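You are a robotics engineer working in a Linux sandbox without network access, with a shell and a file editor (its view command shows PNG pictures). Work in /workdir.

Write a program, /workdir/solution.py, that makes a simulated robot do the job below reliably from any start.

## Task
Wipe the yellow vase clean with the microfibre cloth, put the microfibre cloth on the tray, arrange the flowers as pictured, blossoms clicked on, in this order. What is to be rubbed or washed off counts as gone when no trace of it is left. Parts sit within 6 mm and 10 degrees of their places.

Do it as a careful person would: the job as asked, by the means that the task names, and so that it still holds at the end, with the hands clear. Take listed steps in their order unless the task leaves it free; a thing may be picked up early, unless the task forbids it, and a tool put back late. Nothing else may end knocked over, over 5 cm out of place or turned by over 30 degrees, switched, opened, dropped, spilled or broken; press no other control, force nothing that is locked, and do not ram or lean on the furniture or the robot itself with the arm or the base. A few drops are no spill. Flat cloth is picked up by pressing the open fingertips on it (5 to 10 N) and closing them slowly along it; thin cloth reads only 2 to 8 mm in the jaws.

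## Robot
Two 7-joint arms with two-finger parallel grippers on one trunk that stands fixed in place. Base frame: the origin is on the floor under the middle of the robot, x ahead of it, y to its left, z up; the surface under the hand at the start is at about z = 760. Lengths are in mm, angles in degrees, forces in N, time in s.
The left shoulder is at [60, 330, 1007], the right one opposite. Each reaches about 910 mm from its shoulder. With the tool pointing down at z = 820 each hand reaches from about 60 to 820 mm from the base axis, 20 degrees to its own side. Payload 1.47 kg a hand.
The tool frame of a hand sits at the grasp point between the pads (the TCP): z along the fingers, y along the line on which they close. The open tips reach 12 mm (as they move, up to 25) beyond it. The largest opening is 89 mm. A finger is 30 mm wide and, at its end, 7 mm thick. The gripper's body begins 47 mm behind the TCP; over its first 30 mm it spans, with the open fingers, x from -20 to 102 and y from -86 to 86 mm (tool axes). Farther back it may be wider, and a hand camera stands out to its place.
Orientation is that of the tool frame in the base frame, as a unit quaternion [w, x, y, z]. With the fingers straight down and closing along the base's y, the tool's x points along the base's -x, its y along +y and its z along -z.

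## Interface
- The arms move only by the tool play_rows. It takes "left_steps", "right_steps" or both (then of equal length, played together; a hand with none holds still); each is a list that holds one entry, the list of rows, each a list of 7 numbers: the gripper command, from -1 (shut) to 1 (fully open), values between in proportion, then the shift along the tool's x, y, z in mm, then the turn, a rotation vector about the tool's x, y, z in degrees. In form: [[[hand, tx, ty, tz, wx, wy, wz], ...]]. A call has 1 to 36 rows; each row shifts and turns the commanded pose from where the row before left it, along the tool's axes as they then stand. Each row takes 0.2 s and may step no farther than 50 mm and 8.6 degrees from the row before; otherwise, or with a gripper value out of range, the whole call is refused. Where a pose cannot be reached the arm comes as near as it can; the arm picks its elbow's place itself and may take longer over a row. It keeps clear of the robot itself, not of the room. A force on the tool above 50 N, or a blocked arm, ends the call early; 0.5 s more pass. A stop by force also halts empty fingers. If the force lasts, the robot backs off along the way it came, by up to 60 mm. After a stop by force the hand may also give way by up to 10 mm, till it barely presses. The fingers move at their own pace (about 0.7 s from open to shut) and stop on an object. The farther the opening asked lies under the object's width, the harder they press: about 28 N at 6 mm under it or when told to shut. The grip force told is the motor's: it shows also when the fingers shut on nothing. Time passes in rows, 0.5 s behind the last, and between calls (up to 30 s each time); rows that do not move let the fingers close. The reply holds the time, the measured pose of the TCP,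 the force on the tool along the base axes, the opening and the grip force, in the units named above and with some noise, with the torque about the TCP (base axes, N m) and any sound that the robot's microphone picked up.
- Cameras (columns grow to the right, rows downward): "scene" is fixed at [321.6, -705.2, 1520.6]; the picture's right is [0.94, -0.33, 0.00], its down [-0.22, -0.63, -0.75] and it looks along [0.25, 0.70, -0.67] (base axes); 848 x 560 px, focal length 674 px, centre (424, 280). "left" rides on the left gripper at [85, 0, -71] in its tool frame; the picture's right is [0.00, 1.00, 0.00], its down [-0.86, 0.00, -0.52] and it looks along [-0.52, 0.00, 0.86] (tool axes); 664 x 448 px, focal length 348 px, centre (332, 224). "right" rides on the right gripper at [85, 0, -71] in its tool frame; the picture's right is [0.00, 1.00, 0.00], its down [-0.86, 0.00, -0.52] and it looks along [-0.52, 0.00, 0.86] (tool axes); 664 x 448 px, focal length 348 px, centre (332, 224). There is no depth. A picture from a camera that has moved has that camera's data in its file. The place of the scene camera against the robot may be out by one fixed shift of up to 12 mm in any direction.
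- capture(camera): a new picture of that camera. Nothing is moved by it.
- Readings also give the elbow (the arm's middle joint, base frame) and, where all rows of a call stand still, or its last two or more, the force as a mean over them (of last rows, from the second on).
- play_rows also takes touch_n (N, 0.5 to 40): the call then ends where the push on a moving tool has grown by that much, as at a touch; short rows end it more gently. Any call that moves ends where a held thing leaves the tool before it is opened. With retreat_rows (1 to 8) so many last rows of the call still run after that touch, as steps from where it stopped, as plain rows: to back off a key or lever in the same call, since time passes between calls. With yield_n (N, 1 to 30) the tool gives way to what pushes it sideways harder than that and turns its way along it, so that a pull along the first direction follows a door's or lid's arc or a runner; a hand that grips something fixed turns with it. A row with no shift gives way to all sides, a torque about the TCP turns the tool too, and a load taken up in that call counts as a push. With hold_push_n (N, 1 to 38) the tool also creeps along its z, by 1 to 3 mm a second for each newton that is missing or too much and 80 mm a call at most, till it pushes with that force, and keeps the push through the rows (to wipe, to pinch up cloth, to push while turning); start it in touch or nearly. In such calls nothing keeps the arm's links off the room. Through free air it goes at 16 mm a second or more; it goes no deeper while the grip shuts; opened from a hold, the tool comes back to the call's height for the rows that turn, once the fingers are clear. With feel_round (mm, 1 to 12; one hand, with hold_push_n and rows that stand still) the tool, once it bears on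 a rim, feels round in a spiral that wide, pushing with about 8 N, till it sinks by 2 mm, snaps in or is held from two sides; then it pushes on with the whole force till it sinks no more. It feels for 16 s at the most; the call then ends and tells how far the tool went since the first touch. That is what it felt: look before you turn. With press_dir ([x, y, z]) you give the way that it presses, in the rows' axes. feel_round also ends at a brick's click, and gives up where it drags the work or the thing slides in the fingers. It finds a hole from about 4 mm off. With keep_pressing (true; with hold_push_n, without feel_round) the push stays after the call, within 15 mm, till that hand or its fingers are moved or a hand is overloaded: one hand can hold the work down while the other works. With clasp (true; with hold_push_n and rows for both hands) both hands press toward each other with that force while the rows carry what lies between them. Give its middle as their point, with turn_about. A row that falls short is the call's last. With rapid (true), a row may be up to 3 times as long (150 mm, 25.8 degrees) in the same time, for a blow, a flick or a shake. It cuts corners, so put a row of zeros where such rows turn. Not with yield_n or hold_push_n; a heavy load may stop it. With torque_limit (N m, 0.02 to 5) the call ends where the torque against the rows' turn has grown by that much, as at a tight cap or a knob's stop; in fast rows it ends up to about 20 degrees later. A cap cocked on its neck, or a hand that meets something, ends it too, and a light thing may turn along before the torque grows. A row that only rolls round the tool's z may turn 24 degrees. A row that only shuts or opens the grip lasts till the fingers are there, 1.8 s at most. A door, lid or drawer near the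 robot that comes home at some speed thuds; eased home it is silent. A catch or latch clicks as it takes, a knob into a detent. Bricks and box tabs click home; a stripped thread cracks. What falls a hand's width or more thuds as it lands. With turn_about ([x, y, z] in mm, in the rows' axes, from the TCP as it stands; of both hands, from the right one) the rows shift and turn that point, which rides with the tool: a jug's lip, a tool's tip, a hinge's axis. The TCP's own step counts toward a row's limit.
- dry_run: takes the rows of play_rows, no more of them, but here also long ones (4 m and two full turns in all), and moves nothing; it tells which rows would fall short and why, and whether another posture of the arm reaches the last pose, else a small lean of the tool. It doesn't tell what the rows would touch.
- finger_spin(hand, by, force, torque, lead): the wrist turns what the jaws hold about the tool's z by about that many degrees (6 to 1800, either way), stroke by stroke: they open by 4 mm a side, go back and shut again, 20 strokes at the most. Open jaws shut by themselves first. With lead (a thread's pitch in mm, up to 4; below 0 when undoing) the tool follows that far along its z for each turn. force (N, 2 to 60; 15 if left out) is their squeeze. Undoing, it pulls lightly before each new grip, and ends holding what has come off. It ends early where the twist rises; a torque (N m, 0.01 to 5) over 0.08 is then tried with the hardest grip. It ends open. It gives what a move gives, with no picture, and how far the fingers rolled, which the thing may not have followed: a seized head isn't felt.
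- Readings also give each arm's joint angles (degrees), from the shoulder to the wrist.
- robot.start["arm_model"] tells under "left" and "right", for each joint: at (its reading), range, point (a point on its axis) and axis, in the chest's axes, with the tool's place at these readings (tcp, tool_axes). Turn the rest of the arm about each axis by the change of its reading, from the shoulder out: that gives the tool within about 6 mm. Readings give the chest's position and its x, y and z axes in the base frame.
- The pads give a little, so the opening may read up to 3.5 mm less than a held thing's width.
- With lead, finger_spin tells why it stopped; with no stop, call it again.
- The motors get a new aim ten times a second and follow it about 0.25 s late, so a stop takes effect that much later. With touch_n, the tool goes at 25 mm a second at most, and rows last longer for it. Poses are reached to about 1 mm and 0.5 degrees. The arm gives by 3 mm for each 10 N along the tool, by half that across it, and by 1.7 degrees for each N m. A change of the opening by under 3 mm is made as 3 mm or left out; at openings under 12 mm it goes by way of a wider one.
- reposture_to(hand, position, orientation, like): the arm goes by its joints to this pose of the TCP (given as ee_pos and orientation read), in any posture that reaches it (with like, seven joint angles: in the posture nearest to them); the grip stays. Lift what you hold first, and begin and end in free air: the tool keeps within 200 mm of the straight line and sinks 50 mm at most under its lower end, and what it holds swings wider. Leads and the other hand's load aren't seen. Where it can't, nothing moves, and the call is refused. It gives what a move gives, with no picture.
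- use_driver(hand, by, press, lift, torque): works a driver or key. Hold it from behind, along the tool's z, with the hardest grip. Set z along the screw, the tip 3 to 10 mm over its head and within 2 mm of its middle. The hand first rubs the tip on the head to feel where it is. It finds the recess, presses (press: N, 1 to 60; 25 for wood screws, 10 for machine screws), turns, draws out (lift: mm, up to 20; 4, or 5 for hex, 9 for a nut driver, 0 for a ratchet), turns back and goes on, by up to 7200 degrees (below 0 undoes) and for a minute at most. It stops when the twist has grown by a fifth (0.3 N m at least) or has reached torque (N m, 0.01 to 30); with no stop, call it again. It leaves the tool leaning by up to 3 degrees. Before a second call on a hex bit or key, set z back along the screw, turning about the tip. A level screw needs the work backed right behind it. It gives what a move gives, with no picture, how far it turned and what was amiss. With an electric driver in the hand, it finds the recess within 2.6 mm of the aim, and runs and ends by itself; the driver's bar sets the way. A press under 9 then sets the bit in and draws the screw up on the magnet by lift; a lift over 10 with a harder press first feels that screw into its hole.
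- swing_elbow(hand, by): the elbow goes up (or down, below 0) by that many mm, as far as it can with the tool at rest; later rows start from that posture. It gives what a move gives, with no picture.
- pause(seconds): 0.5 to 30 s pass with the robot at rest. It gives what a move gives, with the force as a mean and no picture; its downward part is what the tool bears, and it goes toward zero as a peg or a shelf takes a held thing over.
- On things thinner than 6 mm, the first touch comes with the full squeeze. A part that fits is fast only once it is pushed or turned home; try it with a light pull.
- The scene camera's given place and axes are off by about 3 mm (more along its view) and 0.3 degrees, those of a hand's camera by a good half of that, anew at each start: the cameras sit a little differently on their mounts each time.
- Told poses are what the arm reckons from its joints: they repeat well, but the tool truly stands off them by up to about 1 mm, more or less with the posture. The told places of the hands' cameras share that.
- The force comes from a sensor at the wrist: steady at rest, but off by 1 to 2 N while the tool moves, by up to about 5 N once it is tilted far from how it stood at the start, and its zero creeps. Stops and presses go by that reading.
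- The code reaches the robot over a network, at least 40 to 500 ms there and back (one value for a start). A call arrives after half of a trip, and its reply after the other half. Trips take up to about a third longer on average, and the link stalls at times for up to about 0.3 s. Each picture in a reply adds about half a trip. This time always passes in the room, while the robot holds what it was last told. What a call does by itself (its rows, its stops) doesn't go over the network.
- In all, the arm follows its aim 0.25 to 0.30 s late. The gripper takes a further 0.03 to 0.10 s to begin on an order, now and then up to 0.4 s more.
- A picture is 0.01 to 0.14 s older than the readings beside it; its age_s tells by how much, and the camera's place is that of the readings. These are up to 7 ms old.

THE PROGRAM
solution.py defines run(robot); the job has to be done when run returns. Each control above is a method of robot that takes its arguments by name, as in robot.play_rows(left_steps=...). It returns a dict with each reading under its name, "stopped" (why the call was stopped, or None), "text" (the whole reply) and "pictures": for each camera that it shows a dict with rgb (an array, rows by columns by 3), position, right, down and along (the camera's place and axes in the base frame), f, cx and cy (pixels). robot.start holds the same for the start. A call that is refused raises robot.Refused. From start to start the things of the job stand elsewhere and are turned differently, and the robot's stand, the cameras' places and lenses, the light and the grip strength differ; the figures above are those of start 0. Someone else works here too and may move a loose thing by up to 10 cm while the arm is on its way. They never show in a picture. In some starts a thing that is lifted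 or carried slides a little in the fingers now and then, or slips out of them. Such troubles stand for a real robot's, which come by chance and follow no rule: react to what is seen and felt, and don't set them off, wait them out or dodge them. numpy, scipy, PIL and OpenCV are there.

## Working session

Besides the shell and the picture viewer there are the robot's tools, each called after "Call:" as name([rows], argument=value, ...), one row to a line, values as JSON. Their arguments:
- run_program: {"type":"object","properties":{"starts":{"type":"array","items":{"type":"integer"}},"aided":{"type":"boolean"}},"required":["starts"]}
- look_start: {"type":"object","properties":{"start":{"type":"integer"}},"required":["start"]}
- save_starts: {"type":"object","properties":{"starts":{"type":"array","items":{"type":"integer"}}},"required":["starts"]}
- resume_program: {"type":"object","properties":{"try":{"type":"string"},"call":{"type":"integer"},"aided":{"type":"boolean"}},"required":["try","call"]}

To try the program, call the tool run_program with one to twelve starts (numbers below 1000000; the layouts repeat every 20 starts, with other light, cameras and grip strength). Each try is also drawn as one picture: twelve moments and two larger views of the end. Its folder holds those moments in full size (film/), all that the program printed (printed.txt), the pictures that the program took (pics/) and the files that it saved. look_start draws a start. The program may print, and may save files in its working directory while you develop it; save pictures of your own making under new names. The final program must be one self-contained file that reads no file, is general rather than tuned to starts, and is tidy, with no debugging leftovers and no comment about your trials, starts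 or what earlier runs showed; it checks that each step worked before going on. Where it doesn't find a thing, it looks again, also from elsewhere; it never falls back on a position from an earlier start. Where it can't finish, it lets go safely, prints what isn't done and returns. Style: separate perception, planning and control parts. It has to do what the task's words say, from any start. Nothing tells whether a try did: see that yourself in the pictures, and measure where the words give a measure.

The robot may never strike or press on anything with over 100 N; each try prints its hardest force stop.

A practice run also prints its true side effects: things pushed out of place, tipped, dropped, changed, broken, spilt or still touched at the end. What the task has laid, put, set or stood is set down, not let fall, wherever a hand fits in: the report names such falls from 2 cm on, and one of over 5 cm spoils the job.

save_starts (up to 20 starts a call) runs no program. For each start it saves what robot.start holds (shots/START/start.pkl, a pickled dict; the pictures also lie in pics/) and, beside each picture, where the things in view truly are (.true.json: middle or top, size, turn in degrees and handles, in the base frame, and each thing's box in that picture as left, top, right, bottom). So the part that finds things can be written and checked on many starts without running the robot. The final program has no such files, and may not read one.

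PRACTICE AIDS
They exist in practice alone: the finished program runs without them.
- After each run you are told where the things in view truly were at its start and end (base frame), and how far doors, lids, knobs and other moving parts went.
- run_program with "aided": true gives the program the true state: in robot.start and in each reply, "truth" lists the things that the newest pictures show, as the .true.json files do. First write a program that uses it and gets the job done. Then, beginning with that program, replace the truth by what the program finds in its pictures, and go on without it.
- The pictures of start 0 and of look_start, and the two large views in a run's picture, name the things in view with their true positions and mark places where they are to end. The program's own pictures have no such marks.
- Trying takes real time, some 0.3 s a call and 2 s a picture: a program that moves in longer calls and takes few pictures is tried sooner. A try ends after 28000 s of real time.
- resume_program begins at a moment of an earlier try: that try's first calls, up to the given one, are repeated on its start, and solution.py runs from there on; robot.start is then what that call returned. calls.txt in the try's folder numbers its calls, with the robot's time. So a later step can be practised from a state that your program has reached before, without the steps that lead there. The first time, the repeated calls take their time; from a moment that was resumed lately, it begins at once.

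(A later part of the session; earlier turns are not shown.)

```bash
cd /workdir; cat src/c_see.py
```

```text
# =============================================================================
# Perception: pictures, colours and the fitting of shapes
# =============================================================================
def ramp(values, low, high):
    return np.clip((values - low) / (high - low), 0, 1)


def above_neighbours(values, size):
    """The values less the median of so many pixels around."""
    values = values - np.median(values[::8, ::8])
    steps = np.clip(128 + 70 * values, 0, 255).astype(np.uint8)
    return values - (cv2.medianBlur(steps, size) - 127.5) / 70


def colour_map(name, logs):
    """How much each pixel looks like the named colour; a step of 1 is a clear edge.

    Lamps and daylight change the warmth of a surface, but hardly its tint.
    """
    red, blue, light = logs[..., 0] - logs[..., 1], logs[..., 2] - logs[..., 1], logs.mean(2)
    tint, warmth = 0.85 * red + 0.5 * blue, 0.5 * red - 0.85 * blue
    green = ramp(tint, -0.14, -0.5)
    plain = ramp(np.abs(tint + 0.05), 0.3, 0.15) * ramp(light, 3.7, 4.2)

    def above_usual(values):
        usual = np.median(values[::4, ::4][plain[::4, ::4] > 0.5 * plain.max()])
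        return plain * np.maximum(values - usual + 0.7, 0)

    makers = {
        "green": lambda: green,
        "holder": lambda: green * ramp(warmth, 0.3, 0.15),
        "cloth": lambda: ramp(red, -0.7, -0.9) * ramp(blue, 0.0, -0.1),
        "pink": lambda: ramp(np.minimum(tint, red + 0.7 * blue), 0.06, 0.28),
        "blue": lambda: ramp(blue, 0.2, 0.5),
        "stain": lambda: ramp(above_neighbours(tint + 0.5 * blue, 25), 0.02, 0.2),
        "odd": lambda: ramp(np.abs(above_neighbours(light, 61)), 0.08, 0.3) * ramp(np.abs(tint + 0.05), 0.25, 0.15),
        "gold": lambda: ramp(warmth, 0.25, 0.7) * ramp(red, 0.0, 0.15),
        "light": lambda: 1.5 * light,
        "any": lambda: np.dstack([3.5 * light, 5 * tint, 4 * warmth]),
        "white": lambda: above_usual(2 * light - 5 * warmth + 12 * tint),
        "yellow": lambda: above_usual(1.5 * light + 2 * warmth - 12 * tint),
        "wood": lambda: above_usual(7 * np.minimum(warmth, 0.4) + 6 * tint + 0.5 * light),
        "pale": lambda: above_usual(1.5 * light - 5 * warmth),
    }
    return makers[name]().astype(np.float32)


class View:
    """A picture with its camera; what the given convex pieces cover counts as unseen."""

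    def __init__(self, picture, pieces):
        self.position, self.focal = np.array(picture["position"], float), float(picture["f"])
        self.axes = unit([picture["right"], picture["down"], picture["along"]])
        lens = np.array([[self.focal, 0, picture["cx"] - 0.5], [0, self.focal, picture["cy"] - 0.5], [0, 0, 1]])
        self.matrix = lens @ np.hstack([self.axes, -self.axes @ self.position[:, None]])
        self.layers = [np.log(cv2.GaussianBlur(picture["rgb"].astype(np.float32), (0, 0), 0.7) + 8)]
        self.hidden, self.maps, self.masked = np.zeros(picture["rgb"].shape[:2], np.uint8), {}, {}
        for piece in pieces:
            self._hide(piece)

    def _hide(self, points):
        pixels, depths = self.project(points)
        if (depths > 20).sum() > 2:
            cv2.fillConvexPoly(self.hidden, cv2.convexHull(pixels[depths > 20].round().astype(np.int32)), 1)

    def without(self, pieces):
        """The same view with what the convex pieces cover unseen too."""
        view = copy.copy(self)
        view.hidden, view.masked = self.hidden.copy(), {}
        for piece in pieces:
            view._hide(piece)
        return view

    def within(self, place):
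        """The same view for things that are given in the frame of that place."""
        view = copy.copy(self)
        view.position, view.axes = carry(inverse(place), self.position), self.axes @ place[:3, :3]
        view.matrix = self.matrix @ place
        return view

    def shared_with(self, views):
        """A view of those colours that other views from this hand show too, which are those of its load."""
        view = copy.copy(self)
        view.layers, view.maps, view.masked = [layer for other in (self, *views) for layer in other.layers], {}, {}
        return view

    def project(self, points):
        """Pixels and depths of points."""
        scaled = points @ self.matrix[:, :3].T + self.matrix[:, 3]
        return scaled[..., :2] / np.maximum(scaled[..., 2:], 1), scaled[..., 2]

    def frames(self, points, margin=0.0):
        """Whether the points lie in the picture, or within so many mm of it."""
        pixels, depths = self.project(points)
        half = np.array(self.hidden.shape[::-1]) / 2
        excess = (np.abs(pixels - half) - half).max(-1)
        return (depths > 20) & (excess * depths < margin * self.focal)

    def sample(self, colour, places, points):
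        """The colour map at the points of a thing at each of the places; NaN where unseen."""
        if colour not in self.maps:
            self.maps[colour] = np.min([colour_map(colour, layer) for layer in self.layers], axis=0)
        if colour not in self.masked:
            self.masked[colour] = self.maps[colour].copy()
            self.masked[colour][self.hidden > 0] = np.nan
        matrices = (self.matrix @ places).astype(np.float32)
        across, down, depth = (matrices[:, i, :3] @ points.T.astype(np.float32) + matrices[:, i, 3:]
                               for i in range(3))
        scale = 1 / np.maximum(depth, 1)
        return cv2.remap(self.masked[colour], across * scale, down * scale, cv2.INTER_LINEAR, borderValue=[np.nan] * 4)

    def outline(self, place, pieces, covers, width):
        """Points just inside and outside the joint outline of convex pieces, in the thing's frame."""
        hulls, rims = [], []
        for piece in [*pieces, *covers]:
            pixels = self.project(carry(place, piece))[0]
            order = cv2.convexHull(pixels.astype(np.float32), returnPoints=False)[:, 0]
            order = np.append(order, order[0])
            sides = np.diff(pixels[order], axis=0)
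            normals = unit(sides[:, ::-1] * (1, -1))
            hulls.append((normals, dot(normals, pixels[order[:-1]])))
            run = np.append(0, np.cumsum(norm(sides)))
            stops = np.arange(0.5, int(np.clip(run[-1] / 3, 6, 70))) * run[-1] / int(np.clip(run[-1] / 3, 6, 70))
            points = np.stack([np.interp(stops, run, c) for c in piece[order].T], 1)
            rims.append((points, normals[np.searchsorted(run, stops) - 1]))
        inner, outer = [], []
        for own, (points, normals) in enumerate(rims[:len(pieces)]):
            pixels, depths = self.project(carry(place, points))
            free = np.ones(len(points), bool)
            for other, (facing, offsets) in enumerate(hulls):
                if other != own:
                    free &= ((pixels + width * normals) @ facing.T - offsets).max(1) > 0.5 * width
            steps = (normals * (width * depths / self.focal)[:, None]) @ self.axes[:2] @ place[:3, :3]
            inner.append((points - steps)[free])
            outer.append((points + steps)[free])
        return np.vstack([*inner, pieces[0][:1]]), np.vstack([*outer, pieces[0][:1]])


@dataclass
class Cue:
    """Points of a thing that show more of a colour than their partners, or than a half.

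    With the colour "any", every difference from the partners counts.
    """
    colour: str
    inner: np.ndarray
    outer: np.ndarray = None
    weight: float = 1.0


@dataclass
class Look:
    """How a thing shows in pictures: by the outline of its convex pieces and by further cues."""
    colour: str
    pieces: list
    cues: list = field(default_factory=list)
    covers: list = field(default_factory=list)
    reach: float = 60.0
    weight: float = 1.0   # how much the colour counts along the outline
    edge: float = 0.0     # how much a step of any kind counts there
    details: tuple = ()   # looks of portions that count on their own

    def cues_in(self, view, place, width):
        inner, outer = view.outline(place, self.pieces, self.covers, width)
        cues = [Cue(self.colour, inner, outer, self.weight), Cue("any", inner, outer, self.edge), *self.cues]
        return ([cue for cue in cues if cue.weight and len(cue.inner) > 1]
                + [cue for detail in self.details for cue in detail.cues_in(view, place, width)])


def agreement(views, cues, places, reach=60.0):
    """How well each of the places agrees with the views, up to about 0.7; cues has a list for each view."""
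    total, weight = np.zeros(len(places)), np.full(len(places), 1e-6)
    for view, listed in zip(views, cues):
        shown = np.flatnonzero(view.frames(origin(places), reach))
        for cue in listed:
            weight += 0.2 * cue.weight / len(views)
            for part in (shown[i:i + 20000] for i in range(0, len(shown), 20000)):
                steps = view.sample(cue.colour, places[part], cue.inner)
                if cue.outer is None:
                    steps = 2 * steps - 1
                else:
                    steps = steps - view.sample(cue.colour, places[part], cue.outer)
                if cue.colour == "any":
                    steps = norm(steps) - 0.25
                known = np.isfinite(steps)
                total[part] += cue.weight * np.tanh(1.2 * np.where(known, steps, 0)).mean(1)
                weight[part] += cue.weight * (0.1 + 0.9 * known.mean(1))
    return total / weight


def nudges(changes):
    """Poses for rows of a shift and a rotation vector."""
    return pose(changes[..., :3], Rotation.from_rotvec(changes[..., 3:], degrees=True).as_matrix())


def match(views, look, place):
    """How well the views agree with a thing at that place."""
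    return float(agreement(views, [look.cues_in(view, place, 1.5) for view in views], place[None], np.inf)[0])


def fit(views, look, place, spread, pivot=0.0, across=None, stiffness=0.01,
        widths=(4, 3, 2.5, 2, 1.5, 1.5, 1, 1, 1, 1)):
    """The pose near the given one that agrees best with the views, and that agreement.

    spread tells how far the pose may be off: shifts and turns along its own axes (or with y
    toward across), about the point at pivot on its z axis. Widths are the cues' sizes in
    pixels, round by round.
    """
    views = [view for view in views if view.frames(carry(place, pivot * Z), look.reach)]
    if not views:
        return place, 0.0
    random = np.random.default_rng(0)
    spread = np.array(spread, float)
    sideways = axis_of(place, 0) if across is None else np.cross(across, axis_of(place))
    before = frame(carry(place, pivot * Z), axis_of(place), sideways)
    after = inverse(before) @ place
    mean, scatter = np.zeros(6), np.eye(6)
    for width in widths:
        cues = [look.cues_in(view, before @ nudges(mean * spread) @ after, width) for view in views]
        trials = random.multivariate_normal(mean, scatter, 150) * (spread > 0)
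        scores = agreement(views, cues, before @ nudges(trials * spread) @ after, np.inf)
        best = trials[np.argsort(stiffness * dot(trials, trials) - scores)[:15]]
        scatter = 0.3 * scatter + 0.7 * (best - mean).T @ (best - mean) / len(best)
        mean = best.mean(0)
    place = before @ nudges(mean * spread) @ after
    return place, match(views, look, place)


def leading(places, scores, count, apart, points=np.zeros((1, 3))):
    """Indices of the best places whose given points keep apart."""
    order, chosen = np.argsort(-scores)[:4000], []
    spots = carry(places[order], points)
    while len(order) and len(chosen) < count:
        chosen.append(order[0])
        distances = norm(spots - spots[0]).mean(1)
        order, spots = order[distances > apart], spots[distances > apart]
    return chosen


def search(views, cues, places, count, apart, reach=60.0, **options):
    """The best of many places, by cues that are alike in all views."""
    scores = agreement(views, [cues] * len(views), places, reach)
    return places[leading(places, scores, count, apart, **options)]


# =============================================================================
# Perception: how the things look
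# =============================================================================
def rod(radius, low, high):
    return np.vstack([ring(radius, low), ring(radius, high)])


def along(*heights):
    return np.multiply.outer(np.array(heights, float), Z)


def slab(size, low, high):
    return np.stack(grid((-size[0] / 2, size[0] / 2), (-size[1] / 2, size[1] / 2), (low, high)), 1)


def border(corners, width, count=8):
    """Points within and beyond the sides of a flat, upright-cornered outline."""
    share = np.linspace(0.1, 0.9, count)[:, None]
    inner, outer = [], []
    for a, b in zip(corners, np.roll(corners, 1, 0)):
        out = width * unit((a + b) / 2 - corners.mean(0))
        inner.append(a + share * (b - a) - out)
        outer.append(a + share * (b - a) + out)
    return np.vstack(inner), np.vstack(outer)


def top_corners(size):
    return np.array([(-1, -1, 2), (-1, 1, 2), (1, 1, 2), (1, -1, 2)]) * size / 2


def hole_cue(mouths, radius, weight, depth=0.0):
    """Dark holes in lighter rings."""
    return Cue("light", carry(mouths, ring(radius, 0.0, 8)).reshape(-1, 3),
               carry(mouths, ring(0.3 * radius, -depth, 8)).reshape(-1, 3), weight)


def blossom_look(colour, edge):
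    centre = Cue("gold", ring(1.2, 17.7, 8), ring(5.5, 17.7, 8), 0.35)
    return Look(colour, [TUBE, *carry(turn(Z, np.arange(5) * 72.0), PETAL)], [centre], reach=15, edge=edge)


TUBE = rod(6, 0, 17)
STEM = rod(2.25, 0, 52)
BUD = np.vstack([ring(2.5, 93), rod(BUD_WIDTH / 2, 99, BUD_TOP)])
PEG = rod(2.8, BUD_TOP, SPRIG_LENGTH)
LEAVES = np.vstack([ring(2.5, 44), ring(14, 62), ring(18, 80), ring(17, 97)])
SPRIG_BODY = Cue("green", np.vstack([along(5, 15, 25, 35, 45, 55, 65, 75, 85, 102, 108, 114),
                                    ring(5, 64, 4), ring(6, 74, 4)]), weight=0.6)
SPRIG_LOOK = Look("green", [STEM, BUD, PEG], [SPRIG_BODY], [LEAVES])
BLOSSOM_LOOKS = {"pink": blossom_look("pink", 0.0), "white": blossom_look("white", 0.6)}
HOLDER_LOOK = Look("green", [rod(38, 21, 25), rod(28, 0, 21), *carry(HOLDER_MOUTHS, rod(6.2, -25, 0))],
                   [hole_cue(HOLDER_MOUTHS, 4.8, 1.0, 1.5),
                    Cue("light", ring(28.5, 25, 24), ring(24.5, 25, 24), 0.3)], reach=20)
VASE_LOOK = Look("yellow", [np.vstack([ring(r, h, 32) for r, h in zip(VASE_RADII[i:j], VASE_HEIGHTS[i:j])])
                            for i, j in ((0, 7), (6, 9), (8, 11))], reach=20)
STAND_LOOK = Look("wood", [slab(STAND_SIZE, 0, STAND_SIZE[2])], [hole_cue(pose(STAND_SOCKETS), 7, 0.6)], reach=100)
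TRAY_LOOK = Look("pale", [slab(TRAY_SIZE, 0, TRAY_SIZE[2])] + [
    slab(size, 0, TRAY_RIM) + (x, y, 0) for size, x, y in (
        ((4, TRAY_SIZE[1]), -179.5, 0), ((4, TRAY_SIZE[1]), 179.5, 0), ((TRAY_SIZE[0], 4), 0, 133))], reach=150)
LEAFLET_LOOK = Look("pale", [LEAFLET_FACE], reach=200)
BOTTLE_LOOK = Look("blue", [rod(BOTTLE_RADIUS - 3, 8, 130)], reach=40)
PART_LOOKS = {"holder": HOLDER_LOOK, "sprig": SPRIG_LOOK, **BLOSSOM_LOOKS}
< truncated lines 308-312 >
...G], [Cue("green", along(*range(2, 30, 3)), along(*range(-9, -37, -3)), 0.6)],
                 [LEAVES], details=[Look("green", [rod(2.25, 0, 2)], covers=[rod(2.4, 4, 52)], weight=0.6)])
HELD_LOOKS = {"holder": HOLDER_LOOK, "sprig": STEM_LOOK,
              **{colour: replace(look, weight=0.5, edge=1.0) for colour, look in BLOSSOM_LOOKS.items()}}
FLAT = (1, 1, 0, 0, 0, 1)


# =============================================================================
# Perception: finding the things
# =============================================================================
FAINT, CLEAR, SURE = 0.18, 0.3, 0.45  # agreements: worth a closer look, confirmed, and beyond doubt
SURE_OF_BUD = 0.54                    # leaves have many edges, so a bud has to agree better


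def spots(step, around=None, radius=150.0):
    """Points at the table's height, all over the reach of the arms or around a point."""
    if around is None:
        return np.stack(grid(np.arange(120, 1050, step), np.arange(-700, 560, step), [TABLE_Z]), 1)
    span = np.arange(-radius, radius + 1, step)
    return np.stack(grid(span + around[0], span + around[1], [TABLE_Z]), 1)


def turned(points, turns):
    """Every one of the turns at every one of the points."""
    return (pose(points)[:, None] @ turns).reshape(-1, 4, 4)


def coloured(views, colour, points, least):
    """Those of the points that show the colour in most views."""
    return points[agreement(views, [[Cue(colour, np.zeros((1, 3)))]] * len(views), pose(points), 0.0) > least]


def best_fit(views, look, places, spread, **options):
    """The best fit from several starts, and its agreement."""
    return max((fit(views, look, place, spread, **options) for place in places),
               key=lambda found: found[1], default=(None, 0.0))


def find_flat(views, look, corners, yaws):
    """A board, tray or sheet with the given corners."""
    cue = Cue(look.colour, *border(corners, 18))
    starts = search(views, [cue], turned(spots(22), turn(Z, yaws)), 3, 60, look.reach, points=corners)
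    place, score = best_fit(views, look, starts, np.multiply(FLAT, (14, 14, 0, 0, 0, 6)),
                            widths=(12, 10, 8, 6, 5, 4, 3, 2, 2, 1.5), stiffness=0.002)
    return place, score


def find_stand(views):
    place, _ = find_flat(views, STAND_LOOK, top_corners(STAND_SIZE), np.arange(0, 90, 10))
    return best_fit(views, STAND_LOOK, place @ turn(Z, np.arange(4) * 90.0), (6, 6, 0, 0, 0, 2))


def find_tray(views):
    place, _ = find_flat(views, TRAY_LOOK, top_corners(TRAY_SIZE), np.arange(0, 180, 10))
    return best_fit(views, TRAY_LOOK, place @ turn(Z, (0, 180)), (5, 5, 0, 0, 0, 1.5))


def find_leaflet(views):
    return find_flat(views, LEAFLET_LOOK, LEAFLET_FACE, np.arange(-60, 61, 10))


def find_bottle(views):
    starts = search(views, [Cue("blue", rod(20, 20, 110))], pose(spots(15)), 1, 50)
    return best_fit(views, BOTTLE_LOOK, starts, (12, 12, 0, 0, 0, 0), widths=(8, 6, 4, 3, 2, 2))


def find_cloth(views):
    """The middle of the cloth on the table, and how large it is against the folded one."""
    points = coloured(views, "cloth", spots(5) + 20 * Z, 0.0)
    if len(points) < 10:
        return None, 0.0
    points = points[norm(points - np.median(points, 0)) < 2.2 * CLOTH_RADIUS]
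    return points.mean(0) - 20 * Z, len(points) * 25 / (2 * CLOTH_RADIUS) ** 2


def find_vase(views, around=None):
    cues = [Cue("yellow", ring(28, 55, 12), ring(85, 10, 12)), Cue("yellow", ring(15, 95, 12), ring(85, 40, 12))]
    starts = search(views, cues, pose(spots(10, around)), 5, 40, 20.0)
    place, _ = best_fit(views, VASE_LOOK, starts, (12, 12, 0, 0, 0, 0), widths=(10, 8, 6, 4, 3, 2), stiffness=0.002)
    return fit(views, VASE_LOOK, place, (2, 2, 0, 0, 0, 0), widths=(2, 2, 1.5, 1.5, 1.5))


def find_table(views):
    """The table's front right corner, with the top along its x and y."""
    front, side = np.outer(np.arange(30, 800, 30), Y), np.outer(np.arange(20, 330, 20), X)

    def edges(width):
        return [Cue("light", front + (width + 10) * X, front - width * X),
                Cue("light", side + width * Y, side - width * Y, 0.5)]

    corners = spots(20)
    place = search(views, edges(22), turned(corners[corners[:, 0] < 500], turn(Z, np.arange(-15, 16, 3))), 1, 1, 400)
    dx, dy, yaw = grid(np.arange(-24, 25, 3), np.arange(-24, 25, 3), np.arange(-3, 3.1, 0.5))
    return search(views, edges(5), place @ pose(np.outer(dx, X) + np.outer(dy, Y)) @ turn(Z, yaw), 1, 1, 400)[0]


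@dataclass
class Ground:
    """The poses of what stands about on the table."""
    table: np.ndarray
    stand: np.ndarray
    tray: np.ndarray
    leaflet: np.ndarray
    bottle: np.ndarray

    @classmethod
    def find(cls, views):
        found = {"stand": find_stand(views), "tray": find_tray(views),
                 "leaflet": find_leaflet(views), "spray bottle": find_bottle(views)}
        for name, (_, score) in found.items():
            if score < (0.08 if name == "spray bottle" else 0.25):
                raise Trouble(f"the {name} is not seen")
        return cls(find_table(views), *(place for place, _ in found.values()))

    def height(self, points, margin=0.0):
        """The height of the surface under the points, with the stand and the tray grown by a margin."""
        heights = np.full(np.shape(points)[:-1], TABLE_Z)
        for place, size in ((self.tray, TRAY_SIZE), (self.stand, STAND_SIZE)):
            inside = (np.abs(carry(inverse(place), points))[..., :2] < size[:2] / 2 + margin).all(-1)
            heights = np.where(inside, TABLE_Z + size[2], heights)
        return heights

    def settle(self, part):
        """Lift the part's pose out of the surface that it lies on."""
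        points = carry(part.place, np.vstack(PART_LOOKS[part.kind].pieces))
        part.place = shifted(part.place, np.clip((self.height(points, -5) - points[:, 2]).max(), 0, 5) * Z)
        return part

    def open_spots(self, step, around=None, radius=150.0, margin=-15.0):
        """Points on the surfaces where a loose thing may lie; near an edge on both levels."""
        points = spots(step, around, radius)
        by_leaflet = carry(inverse(self.leaflet), points)
        points = points[(carry(inverse(self.table), points)[:, :2].min(1) > margin) & (points[:, 0] < 860)
                        & ((by_leaflet[:, 0] < LEAFLET_FACE[0, 0] - margin)
                           | (np.abs(by_leaflet[:, 1]) > LEAFLET_FACE[1, 1] + margin))]
        levels = [points * (1, 1, 0) + np.outer(self.height(points, edge), Z) for edge in (-20, 20)]
        return np.unique(np.vstack(levels), axis=0)


def holder_finder(views, kind, points):
    """A search for the holder, upright or leaning, with its underside near one of the points."""
    places = pose(coloured(views, "green", points + 25 * Z, 0.0) - 25 * Z)
    rough = replace(PART_LOOKS[kind], cues=[])
    leans = np.vstack([[np.eye(4)], turn(heading(np.arange(0, 360, 45)), 12)])
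    variants = (pose(25 * Z) @ leans[:, None] @ turn(Z, np.arange(0, 90, 10)) @ pose(-25 * Z)).reshape(-1, 4, 4)

    def best(views):
        starts = search(views, [Cue("holder", ring(32, 25), ring(46, 20))], places, 2, 30, 0.0)
        place, _ = best_fit(views, rough, starts, (5, 5, 6, 12, 12, 0), pivot=25, widths=(5, 4, 3, 3, 2, 2))
        if place is None:
            return None, 0.0
        starts = search(views, HOLDER_LOOK.cues, place @ variants, 4, 6, points=origin(HOLDER_MOUTHS))
        return best_fit(views, HOLDER_LOOK, starts, (2, 2, 3, 7, 7, 6), pivot=25)

    return best


def sprig_finder(views, kind, points):
    """A search for a sprig that stands or lies with its leaves over one of the points."""
    line = along(5, 15, 25, 35, 104, 112)
    cues = [SPRIG_BODY, Cue("green", np.vstack([line, line]), np.vstack([line + 10 * Y, line - 10 * Y]))]
    postures = []
    for height, elevation, step in ((14, 8, 10), (28, 22, 10), (20, -19, 10), (64, 85, 60)):
        ways = frame(np.zeros(3), heading(np.arange(0, 360, step), elevation)) @ pose(-65 * Z)
        places = turned(coloured(views, "green", points + height * Z, 0.0), ways)
        postures.append(places[np.argsort(-agreement(views, [cues] * len(views), places))[:1500]])

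    def best(views):
        starts = np.vstack([search(views, cues, places, 2, 15, points=along(0, 118)) for places in postures])
        starts = search(views, cues, starts, 6, 5, points=along(0, 118))
        return best_fit(views, PART_LOOKS[kind], starts, (5, 3, 4, 5, 7, 0), pivot=60)

    return best


def blossom_finder(views, colour, points):
    """A search for a blossom of that colour that stands or lies at one of the points."""
    look = PART_LOOKS[colour]
    upright = turn(Z, np.arange(0, 72, 12))
    lying = tipped(np.arange(0, 360, 15))
    body = np.vstack([ring(5, 14, 8), ring(10, 18, 8)])
    blobs = [([Cue(colour, body, ring(25, 12)), Cue("gold", ring(1.2, 16, 8), ring(6.5, 16, 8), 0.5)], colour)]
    if colour == "white":  # seen from its shaded side, it is darker than the table
        blobs.append(([Cue("odd", body, ring(28, 12))], "odd"))
    blobs = [(cues, pose(coloured(views, name, points + 15 * Z, -0.1) - 15 * Z)) for cues, name in blobs]
    shape = [Cue(colour, np.vstack([ring(3, 3, 6), ring(3, 9, 6)]), np.vstack([ring(13, 3, 6), ring(9, -7, 6)])),
             Cue(colour, ring(13.5, 21.5, 15), ring(21, 24, 15)), *look.cues]

    def best(views):
        found = []
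        seeds = [origin(search(views, cues, places, 3 if colour == "pink" else 12, 15, 0.0)) for cues, places in blobs]
        for middle in (seed for rank in itertools.zip_longest(*seeds) for seed in rank if seed is not None):
            near = points[norm(points - middle) < 13]
            for ways, tries, spread in ((upright, 1, (2.5, 2.5, 2, 3, 3, 14)), (lying, 2, (2, 3, 3, 8, 4, 16))):
                starts = search(views, shape, turned(near, ways), tries, 7, 0.0, points=along(0, 22))
                found.append(best_fit(views, look, starts, spread, pivot=15))
            if max(score for _, score in found) > SURE:
                break
        return max(found, key=lambda pair: pair[1], default=(None, 0.0))

    return best


def part_pieces(parts):
    """Convex pieces that cover the parts with a little to spare."""
    return [carry(part.place, piece + 2 * unit(piece - piece.mean(0)) + 2 * unit(piece * (1, 1, 0)))
            for part in parts for piece in (*PART_LOOKS[part.kind].pieces, *PART_LOOKS[part.kind].covers)]


def blanked(views, pieces):
    return [view.without(pieces) for view in views]


def find_parts(views, kind, points, count):
    """Up to so many parts of a kind, the clearest first; each is blanked out before the next is looked for."""
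    best = {"holder": holder_finder, "sprig": sprig_finder}.get(kind, blossom_finder)(views, kind, points)
    found = []
    for _ in range(count):
        part = Part(kind, *best(views))
        if part.score < FAINT:
            break
        if kind == "sprig" or all(norm(part.middle() - other.middle()) > 20 for other in found):
            found.append(part)
        views = blanked(views, part_pieces([part]))
    return found


def refit_part(views, part, size=1.0):
    """The part as the views show it near its pose."""
    spread = {"holder": (3, 3, 3, 4, 4, 5), "sprig": (3, 3, 3, 4, 4, 0)}.get(part.kind, (2.5, 2.5, 2.5, 4, 4, 8))
    return Part(part.kind, *fit(views, PART_LOOKS[part.kind], part.place, np.multiply(spread, size),
                                PART_MIDDLES[part.kind]))


def track(views, look, place, spread, pivot, across=None):
    """The pose of a thing that was last known at that place, and its agreement; it may have slid far."""
    near = fit(views, look, place, spread, pivot, across, widths=(6, 5, 4, 3, 2, 2, 1.5, 1, 1, 1))
    far = fit(views, look, place, np.multiply(spread, 2.5), pivot, across,
              widths=(10, 8, 6, 5, 4, 3, 2, 2, 1.5, 1, 1, 1))
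    return far if far[1] > near[1] + 0.05 else near


def find_held(seen, part, grip):
    """The part as it sits in the fingers, from views of that hand with their tool poses."""
    views = [view.within(tool) for view, tool in seen]
    if part.kind == "sprig":  # its end stands free only if the green behind it is taken away
        views = [views[-1].shared_with(views[:-1])]
    return Part(part.kind, *track(views, HELD_LOOKS[part.kind], part.place, grip.slack, grip.heights[0], Y))


def find_planted(views, sprig, seat):
    """The pose of a sprig that stands in its seat, by its bud; or None."""
    place, score = track(views, BUD_LOOK, sprig.place, (0, 0, 1.8, 1.8, 1.8, 0), SPRIG_SINKS / 2)
    in_seat = angle_between(axis_of(place), axis_of(seat)) < 7.5 and norm(origin(place) - origin(seat)) < 7
    return place if score > SURE_OF_BUD and in_seat else None


@dataclass
class Mark:
    """A mark on the vase's wall: its middle and its half sizes, as azimuth and height."""
    azimuth: float
    height: float
    sweep: float
    rise: float


def covered(seen, mark):
    """Whether the azimuths that are seen take in the whole mark."""
    wanted = mark.azimuth + np.linspace(-1, 1, 5)[:, None] * (mark.sweep + 10)
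    return bool((np.abs(wrap(seen - wanted)).min(1, initial=180) < 2).all())


def find_mark(views, vase, least, within=None):
    """The largest mark of at least so many mm2 on the vase, or None; and the azimuths that are seen well."""
    azimuths, heights = grid(np.arange(0, 360, 1.5), np.arange(24, 126, 1.5))
    points = origin(vase) + vase_radius(heights)[:, None] * heading(azimuths) + np.outer(heights, Z)
    slope = np.degrees(np.arctan((vase_radius(heights - 6) - vase_radius(heights + 6)) / 12))
    stain, best = np.zeros(len(points)), np.full(len(points), 0.3)
    for view in views:
        sight = view.position - points
        at_rim = points - origin(vase) + sight * ((VASE_HEIGHTS[-1] - heights) / sight[:, 2])[:, None]
        facing = dot(unit(sight), heading(azimuths, slope)) * (norm(at_rim[:, :2]) > VASE_RADII[-1] + 5)
        values = view.sample("stain", pose()[None], points)[0]
        better = (facing > best) & np.isfinite(values)
        stain[better], best[better] = values[better], facing[better]
    seen = (best > 0.3)[(heights > 55) & (heights < 100)].reshape(240, -1).mean(1) > 0.7
    if within:
        stain *= np.abs(wrap(azimuths - within.azimuth)) < within.sweep + 15
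    marked = (stain > 0.5).reshape(240, -1)
    centre = 1.5 * ndimage.uniform_filter1d(marked.sum(1, float), 25, mode="wrap").argmax()
    offsets = wrap(azimuths - centre)
    chosen = marked.ravel() & (np.abs(offsets) < 35)
    if 1.8 * chosen.sum() < least:
        return None, 1.5 * np.flatnonzero(seen)
    (left, right), (low, high) = (np.percentile(values[chosen], (2, 98)) for values in (offsets, heights))
    mark = Mark(centre + (left + right) / 2, (low + high) / 2, (right - left) / 2, (high - low) / 2)
    return mark, 1.5 * np.flatnonzero(seen)
```

```bash
cd /workdir; sed -n 305,315p src/c_see.py; cat src/d_plan.py
```

```text
LEAFLET_LOOK = Look("pale", [LEAFLET_FACE], reach=200)
BOTTLE_LOOK = Look("blue", [rod(BOTTLE_RADIUS - 3, 8, 130)], reach=40)
PART_LOOKS = {"holder": HOLDER_LOOK, "sprig": SPRIG_LOOK, **BLOSSOM_LOOKS}
# A sprig from its top, where the bud stands before the leaves; and from behind, where the stem's end stands free.
BUD_LOOK = Look("green", [BUD, PEG], [Cue("green", np.vstack([along(65, 75, 85, 102, 108, 114), ring(4, 105, 6)]), None, 0.3)],
                reach=120, weight=0.3, edge=1.0,
                details=[Look("green", [piece], weight=0.0, edge=0.4) for piece in (PEG, ring(BUD_WIDTH / 2, BUD_TOP))])
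STEM_LOOK = Look("green", [STEM, BUD, PEG], [Cue("green", along(*range(2, 30, 3)), along(*range(-9, -37, -3)), 0.6)],
                 [LEAVES], details=[Look("green", [rod(2.25, 0, 2)], covers=[rod(2.4, 4, 52)], weight=0.6)])
HELD_LOOKS = {"holder": HOLDER_LOOK, "sprig": STEM_LOOK,
              **{colour: replace(look, weight=0.5, edge=1.0) for colour, look in BLOSSOM_LOOKS.items()}}
# =============================================================================
# Planning: kinematics, clearance and paths
# =============================================================================
class Kinematics:
    """Forward and inverse kinematics of one arm, for many poses at once."""

    LEVER = 300.0  # weighs turns against shifts

    def __init__(self, start, side):
        model, chest = start["arm_model"][side], np.array(start["chest position"], float)
        self.rest = np.array(model["at"], float)
        self.limits = np.array(model["range"], float) + (6, -6)
        self.limits[3] = (20, 166)
        self.points = np.array(model["point"], float) + chest
        self.axes = unit(model["axis"])
        tool_axes = Rotation.from_matrix(np.array(model["tool_axes"], float).T).as_matrix()
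        self.tool = pose(np.array(model["tcp"], float) + chest, tool_axes)
        self.skew = np.array([np.cross(np.eye(3), a) for a in self.axes])

    def forward(self, joints):
        """Tool poses, and a point on each joint's axis with that axis."""
        angles = np.radians(np.atleast_2d(joints) - self.rest)[..., None, None]
        count = len(angles)
        rotation, shift = np.tile(np.eye(3), (count, 1, 1)), np.zeros((count, 3))
        points, axes = np.empty((count, 7, 3)), np.empty((count, 7, 3))
        for i, skew in enumerate(self.skew):
            points[:, i], axes[:, i] = rotation @ self.points[i] + shift, rotation @ self.axes[i]
            rotation = rotation @ (np.eye(3) + np.sin(angles[:, i]) * skew
                                   + (1 - np.cos(angles[:, i])) * (skew @ skew))
            shift = points[:, i] - rotation @ self.points[i]
        return pose(shift, rotation) @ self.tool, points, axes

    def _error(self, joints, goals):
        tool, points, axes = self.forward(joints)
        r = goals[..., :3, :3] @ tool[:, :3, :3].transpose(0, 2, 1)
        sine = (r[:, (2, 0, 1), (1, 2, 0)] - r[:, (1, 2, 0), (2, 0, 1)]) / 2
        angle = np.arctan2(norm(sine), (np.trace(r, axis1=1, axis2=2) - 1) / 2)
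        error = np.hstack([(origin(goals) - origin(tool)) / self.LEVER, unit(sine) * angle[:, None]])
        levers = np.cross(axes, origin(tool)[:, None] - points) / self.LEVER
        return error, np.concatenate([levers, axes], 2).transpose(0, 2, 1)

    def follow(self, joints, goals, rounds=5, relax=0):
        """Joint angles near the given ones that reach the goals, and whether they do.

        During the first `relax` rounds the elbow and wrist also drift to an easy posture.
        """
        joints = np.array(np.atleast_2d(joints), float)
        for i in range(rounds):
            error, jacobian = self._error(joints, goals)
            wish = np.radians(joints) * (0, 0, -0.4, 0, -0.2, 0, 0) * (i < relax)
            square = jacobian @ jacobian.transpose(0, 2, 1) + 4e-4 * np.eye(6)
            rest = error[..., None] - jacobian @ wish[..., None]
            step = np.degrees((jacobian.transpose(0, 2, 1) @ np.linalg.solve(square, rest))[..., 0] + wish)
            joints += step * np.minimum(1, 30 / np.maximum(np.abs(step).max(1), 1e-9))[:, None]
            if relax:
                joints[:, 6] = wrap(joints[:, 6])
            joints[:, :6] = np.clip(joints[:, :6], self.limits[:6, 0], self.limits[:6, 1])
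        reached = norm(self._error(joints, goals)[0]) * self.LEVER < 1.0
        return joints, reached & (np.abs(joints[:, 6]) < self.limits[6, 1])

    def solve(self, goals):
        """Elbow-up joint angles for the goals, and whether they reach them."""
        wrist = carry(goals, -250.0 * Z) - self.points[0]
        joints = np.tile([0.0, -5.0, 0.0, 110.0, 0.0, 65.0, 0.0], (len(goals), 1))
        joints[:, 0] = azimuth_of(wrist) * np.sign(self.axes[0, 2])
        tool, _, axes = self.forward(joints)
        x_now, x_goal = axis_of(tool, 0), axis_of(goals, 0)
        joints[:, 6] = np.degrees(np.arctan2(dot(np.cross(x_now, x_goal), axes[:, 6]), dot(x_now, x_goal)))
        return self.follow(joints, goals, rounds=18, relax=12)

    def strain(self, joints):
        """How awkward the postures are: 0 is easy, 1 is near some limit."""
        size = np.abs(joints)
        terms = [(size[:, 2] / 70) ** 2, (size[:, 4] / 110) ** 2, (size[:, 6] / 170) ** 8,
                 np.clip((55 - joints[:, 3]) / 35, 0, 1) ** 2, np.clip((joints[:, 3] - 150) / 16, 0, 1) ** 2,
                 np.clip(1 - size[:, 5] / 20, 0, 1) * (0.2 + size[:, 4] / 60)]
        return np.sum(terms, axis=0)

    def balls(self, joints, hand):
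        """Centres and radii of balls that fill the hand (given in the tool frame) and the arm."""
        tool, points, axes = self.forward(joints)
        shoulder, elbow, wrist = points[:, 0], points[:, 3], points[:, 4]
        forearm = axes[:, 4] * np.sign(dot(axes[:, 4], elbow - wrist))[:, None]
        links = [wrist + d * forearm for d in (0, 70, 140, 210, 280)]
        links += [elbow + share * (shoulder - elbow) for share in (0, 0.33, 0.66, 1)]
        radii = (72, 62, 62, 62, 66, 95, 85, 85, 105)
        centres = np.concatenate([carry(tool, hand[:, :3]), np.stack(links, 1)], 1)
        return centres, np.concatenate([hand[:, 3], radii])


class Obstacles:
    """The table top with rods (two ends, radius) and boxes (pose, half sizes) on it."""

    def __init__(self, rods=(), boxes=(), floor=TABLE_Z):
        self.rods, self.boxes, self.floor = list(rods), list(boxes), floor

    def __add__(self, other):
        return Obstacles(self.rods + other.rods, self.boxes + other.boxes, max(self.floor, other.floor))

    def near(self, point, radius):
        """Those of the obstacles that come so near to the point."""
        rods = [(a, b, r) for a, b, r in self.rods if norm(point - (a + b) / 2) < radius + r + norm(b - a) / 2]
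        boxes = [box for box in self.boxes if Obstacles(boxes=[box], floor=0.0).distance(point) < radius]
        return Obstacles(rods, boxes, self.floor)

    def distance(self, points):
        """Distance of each point from the nearest surface."""
        flat = points.reshape(-1, 3).astype(np.float32)
        least = flat[:, 2] - self.floor
        if self.rods:
            starts, ends, radii = (np.array(v, np.float32) for v in zip(*self.rods))
            spans = ends - starts
            lengths = np.maximum(dot(spans, spans), 1e-6)
            centre = flat.mean(0)
            starts = starts - centre
            for i in range(0, len(flat), 8000):
                part = flat[i:i + 8000] - centre
                along = part @ spans.T - dot(starts, spans)
                share = np.clip(along / lengths, 0, 1)
                square = (dot(part, part)[:, None] - 2 * part @ starts.T + dot(starts, starts)
                          - share * (2 * along - share * lengths))
                gaps = np.sqrt(np.maximum(square, 0)) - radii
                least[i:i + 8000] = np.minimum(least[i:i + 8000], gaps.min(1))
        for place, half in self.boxes:
            excess = np.abs(carry(inverse(place), flat)) - half
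            least = np.minimum(least, norm(np.maximum(excess, 0)) + np.minimum(excess.max(1), 0))
        return least.reshape(points.shape[:-1])

    def clearance(self, centres, radii):
        """The least gap around each set of balls."""
        return (self.distance(centres) - radii).min(-1)


def ball_obstacles(centres, radii):
    return Obstacles([(c, c, r) for c, r in zip(centres, radii)])


@dataclass
class Reach:
    """What one arm can do among the obstacles, with the hand as it is (balls in the tool frame)."""
    kinematics: Kinematics
    hand: np.ndarray
    obstacles: Obstacles

    def hand_gap(self, tools):
        return self.obstacles.clearance(carry(tools, self.hand[:, :3]), self.hand[:, 3])

    def gap(self, joints):
        return self.obstacles.clearance(*self.kinematics.balls(joints, self.hand))

    def rate(self, stages, least_gap, joints=None):
        """Judge candidates that pass through the stacks of tool poses in turn.

        Returns the joint angles at the first stage and the worst strain on the way,
        which is infinite where a candidate does not work.
        """
        first, strain = np.zeros((len(stages[0]), 7)), np.full(len(stages[0]), np.inf)
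        alive = np.arange(len(strain))
        for stage in reversed(stages):
            if len(alive):
                alive = alive[self.hand_gap(stage[alive]) >= least_gap]
        if not len(alive):
            return first, strain
        if joints is None:
            joints, good = self.kinematics.solve(stages[0][alive])
        else:
            joints, good = self.kinematics.follow(np.tile(joints, (len(alive), 1)), stages[0][alive], 8)
        first[alive], worst = joints, self.kinematics.strain(joints)
        for stage in stages[1:]:
            before = joints
            joints, reached = self.kinematics.follow(joints, stage[alive])
            good &= reached & (np.abs(joints - before).max(1) < 35)
            worst = np.maximum(worst, self.kinematics.strain(joints))
        if good.any():
            good[good] = np.minimum(self.gap(joints[good]), self.gap(first[alive[good]])) >= least_gap - 0.2
        strain[alive[good]] = worst[good]
        return first, strain

    def _waypoints(self, start, goal):
        """Postures above and around the two ends, and high ones between them."""
        nodes = []
        for joints in (start, goal):
            tool = self.kinematics.forward(joints)[0][0]
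            inward = unit((self.kinematics.points[0] - origin(tool)) * (1, 1, 0))
            up, back, side = grid((0, 60, 130, 220, 320), (-80, 0, 80, 170), (-120, 0, 120))
            offsets = up[:, None] * Z + back[:, None] * inward + side[:, None] * np.cross(Z, inward)
            tools = np.vstack([shifted(tool, offsets), backed(tool, np.array([40.0, 90.0, 150.0]))])
            found, good = self.kinematics.follow(np.tile(joints, (len(tools), 1)), tools, 8)
            nodes += list(found[good])
        for joints in np.linspace(start, goal, 4):
            nodes += [(joints[0], shoulder, 0, elbow, 0, wrist, joints[6])
                      for shoulder, elbow, wrist in ((-30, 120, 90), (-15, 95, 100), (0, 70, 95), (-15, 110, 55))]
        return np.array(nodes)

    def path(self, start, goal, margin):
        """Joint angles to pass through from start to goal, keeping the margin where the ends allow."""
        ends, weights = np.array([start, goal]), np.array([1, 1, 1, 0.8, 0.5, 0.5, 0.3])
        end_tools, end_gaps = self.kinematics.forward(ends)[0], self.gap(ends)

        def snag(a, b):
            """The posture between the two that lacks the most room, or None."""
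            way = np.linspace(a, b, int(np.abs(a - b) @ weights / 2.5) + 3)
            for joints in (way[::5], way):
                away = norm(origin(self.kinematics.forward(joints)[0])[:, None] - origin(end_tools))
                need = np.minimum(margin, (end_gaps - 3 + np.maximum(0.15, 0.15 - end_gaps / 40) * away).min(1))
                lack = need - self.gap(joints)
                if lack.max() > 0:
                    return joints[lack.argmax()]
            return None

        if snag(start, goal) is None:
            return [goal]
        nodes = self._waypoints(start, goal)
        nodes = np.vstack([ends, nodes[self.gap(nodes) >= margin]])
        spans = (nodes - nodes[:, None]) * weights
        lengths, checked = norm(spans) + 15, np.zeros(spans.shape[:2], bool)
        for _ in range(500):
            distance, before = csgraph.dijkstra(lengths, indices=0, return_predecessors=True)
            if not np.isfinite(distance[1]):
                break
            route = [1]
            while route[0]:
                route.insert(0, before[route[0]])
            for a, b in zip(route, route[1:]):
                blocked = None if checked[a, b] else snag(nodes[a], nodes[b])
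                checked[a, b] = True
                if blocked is not None:  # steps that pass near the snag become dearer too
                    to_snag = ((blocked - nodes) * weights)[:, None]
                    share = np.clip(dot(to_snag, spans) / (dot(spans, spans) + 1e-9), 0, 1)
                    lengths[(norm(to_snag - share[..., None] * spans) < 10) & ~checked] += 30
                    lengths[a, b] = 0
                    break
            else:
                return list(nodes[route[1:]])
        raise Trouble("no clear path")
```

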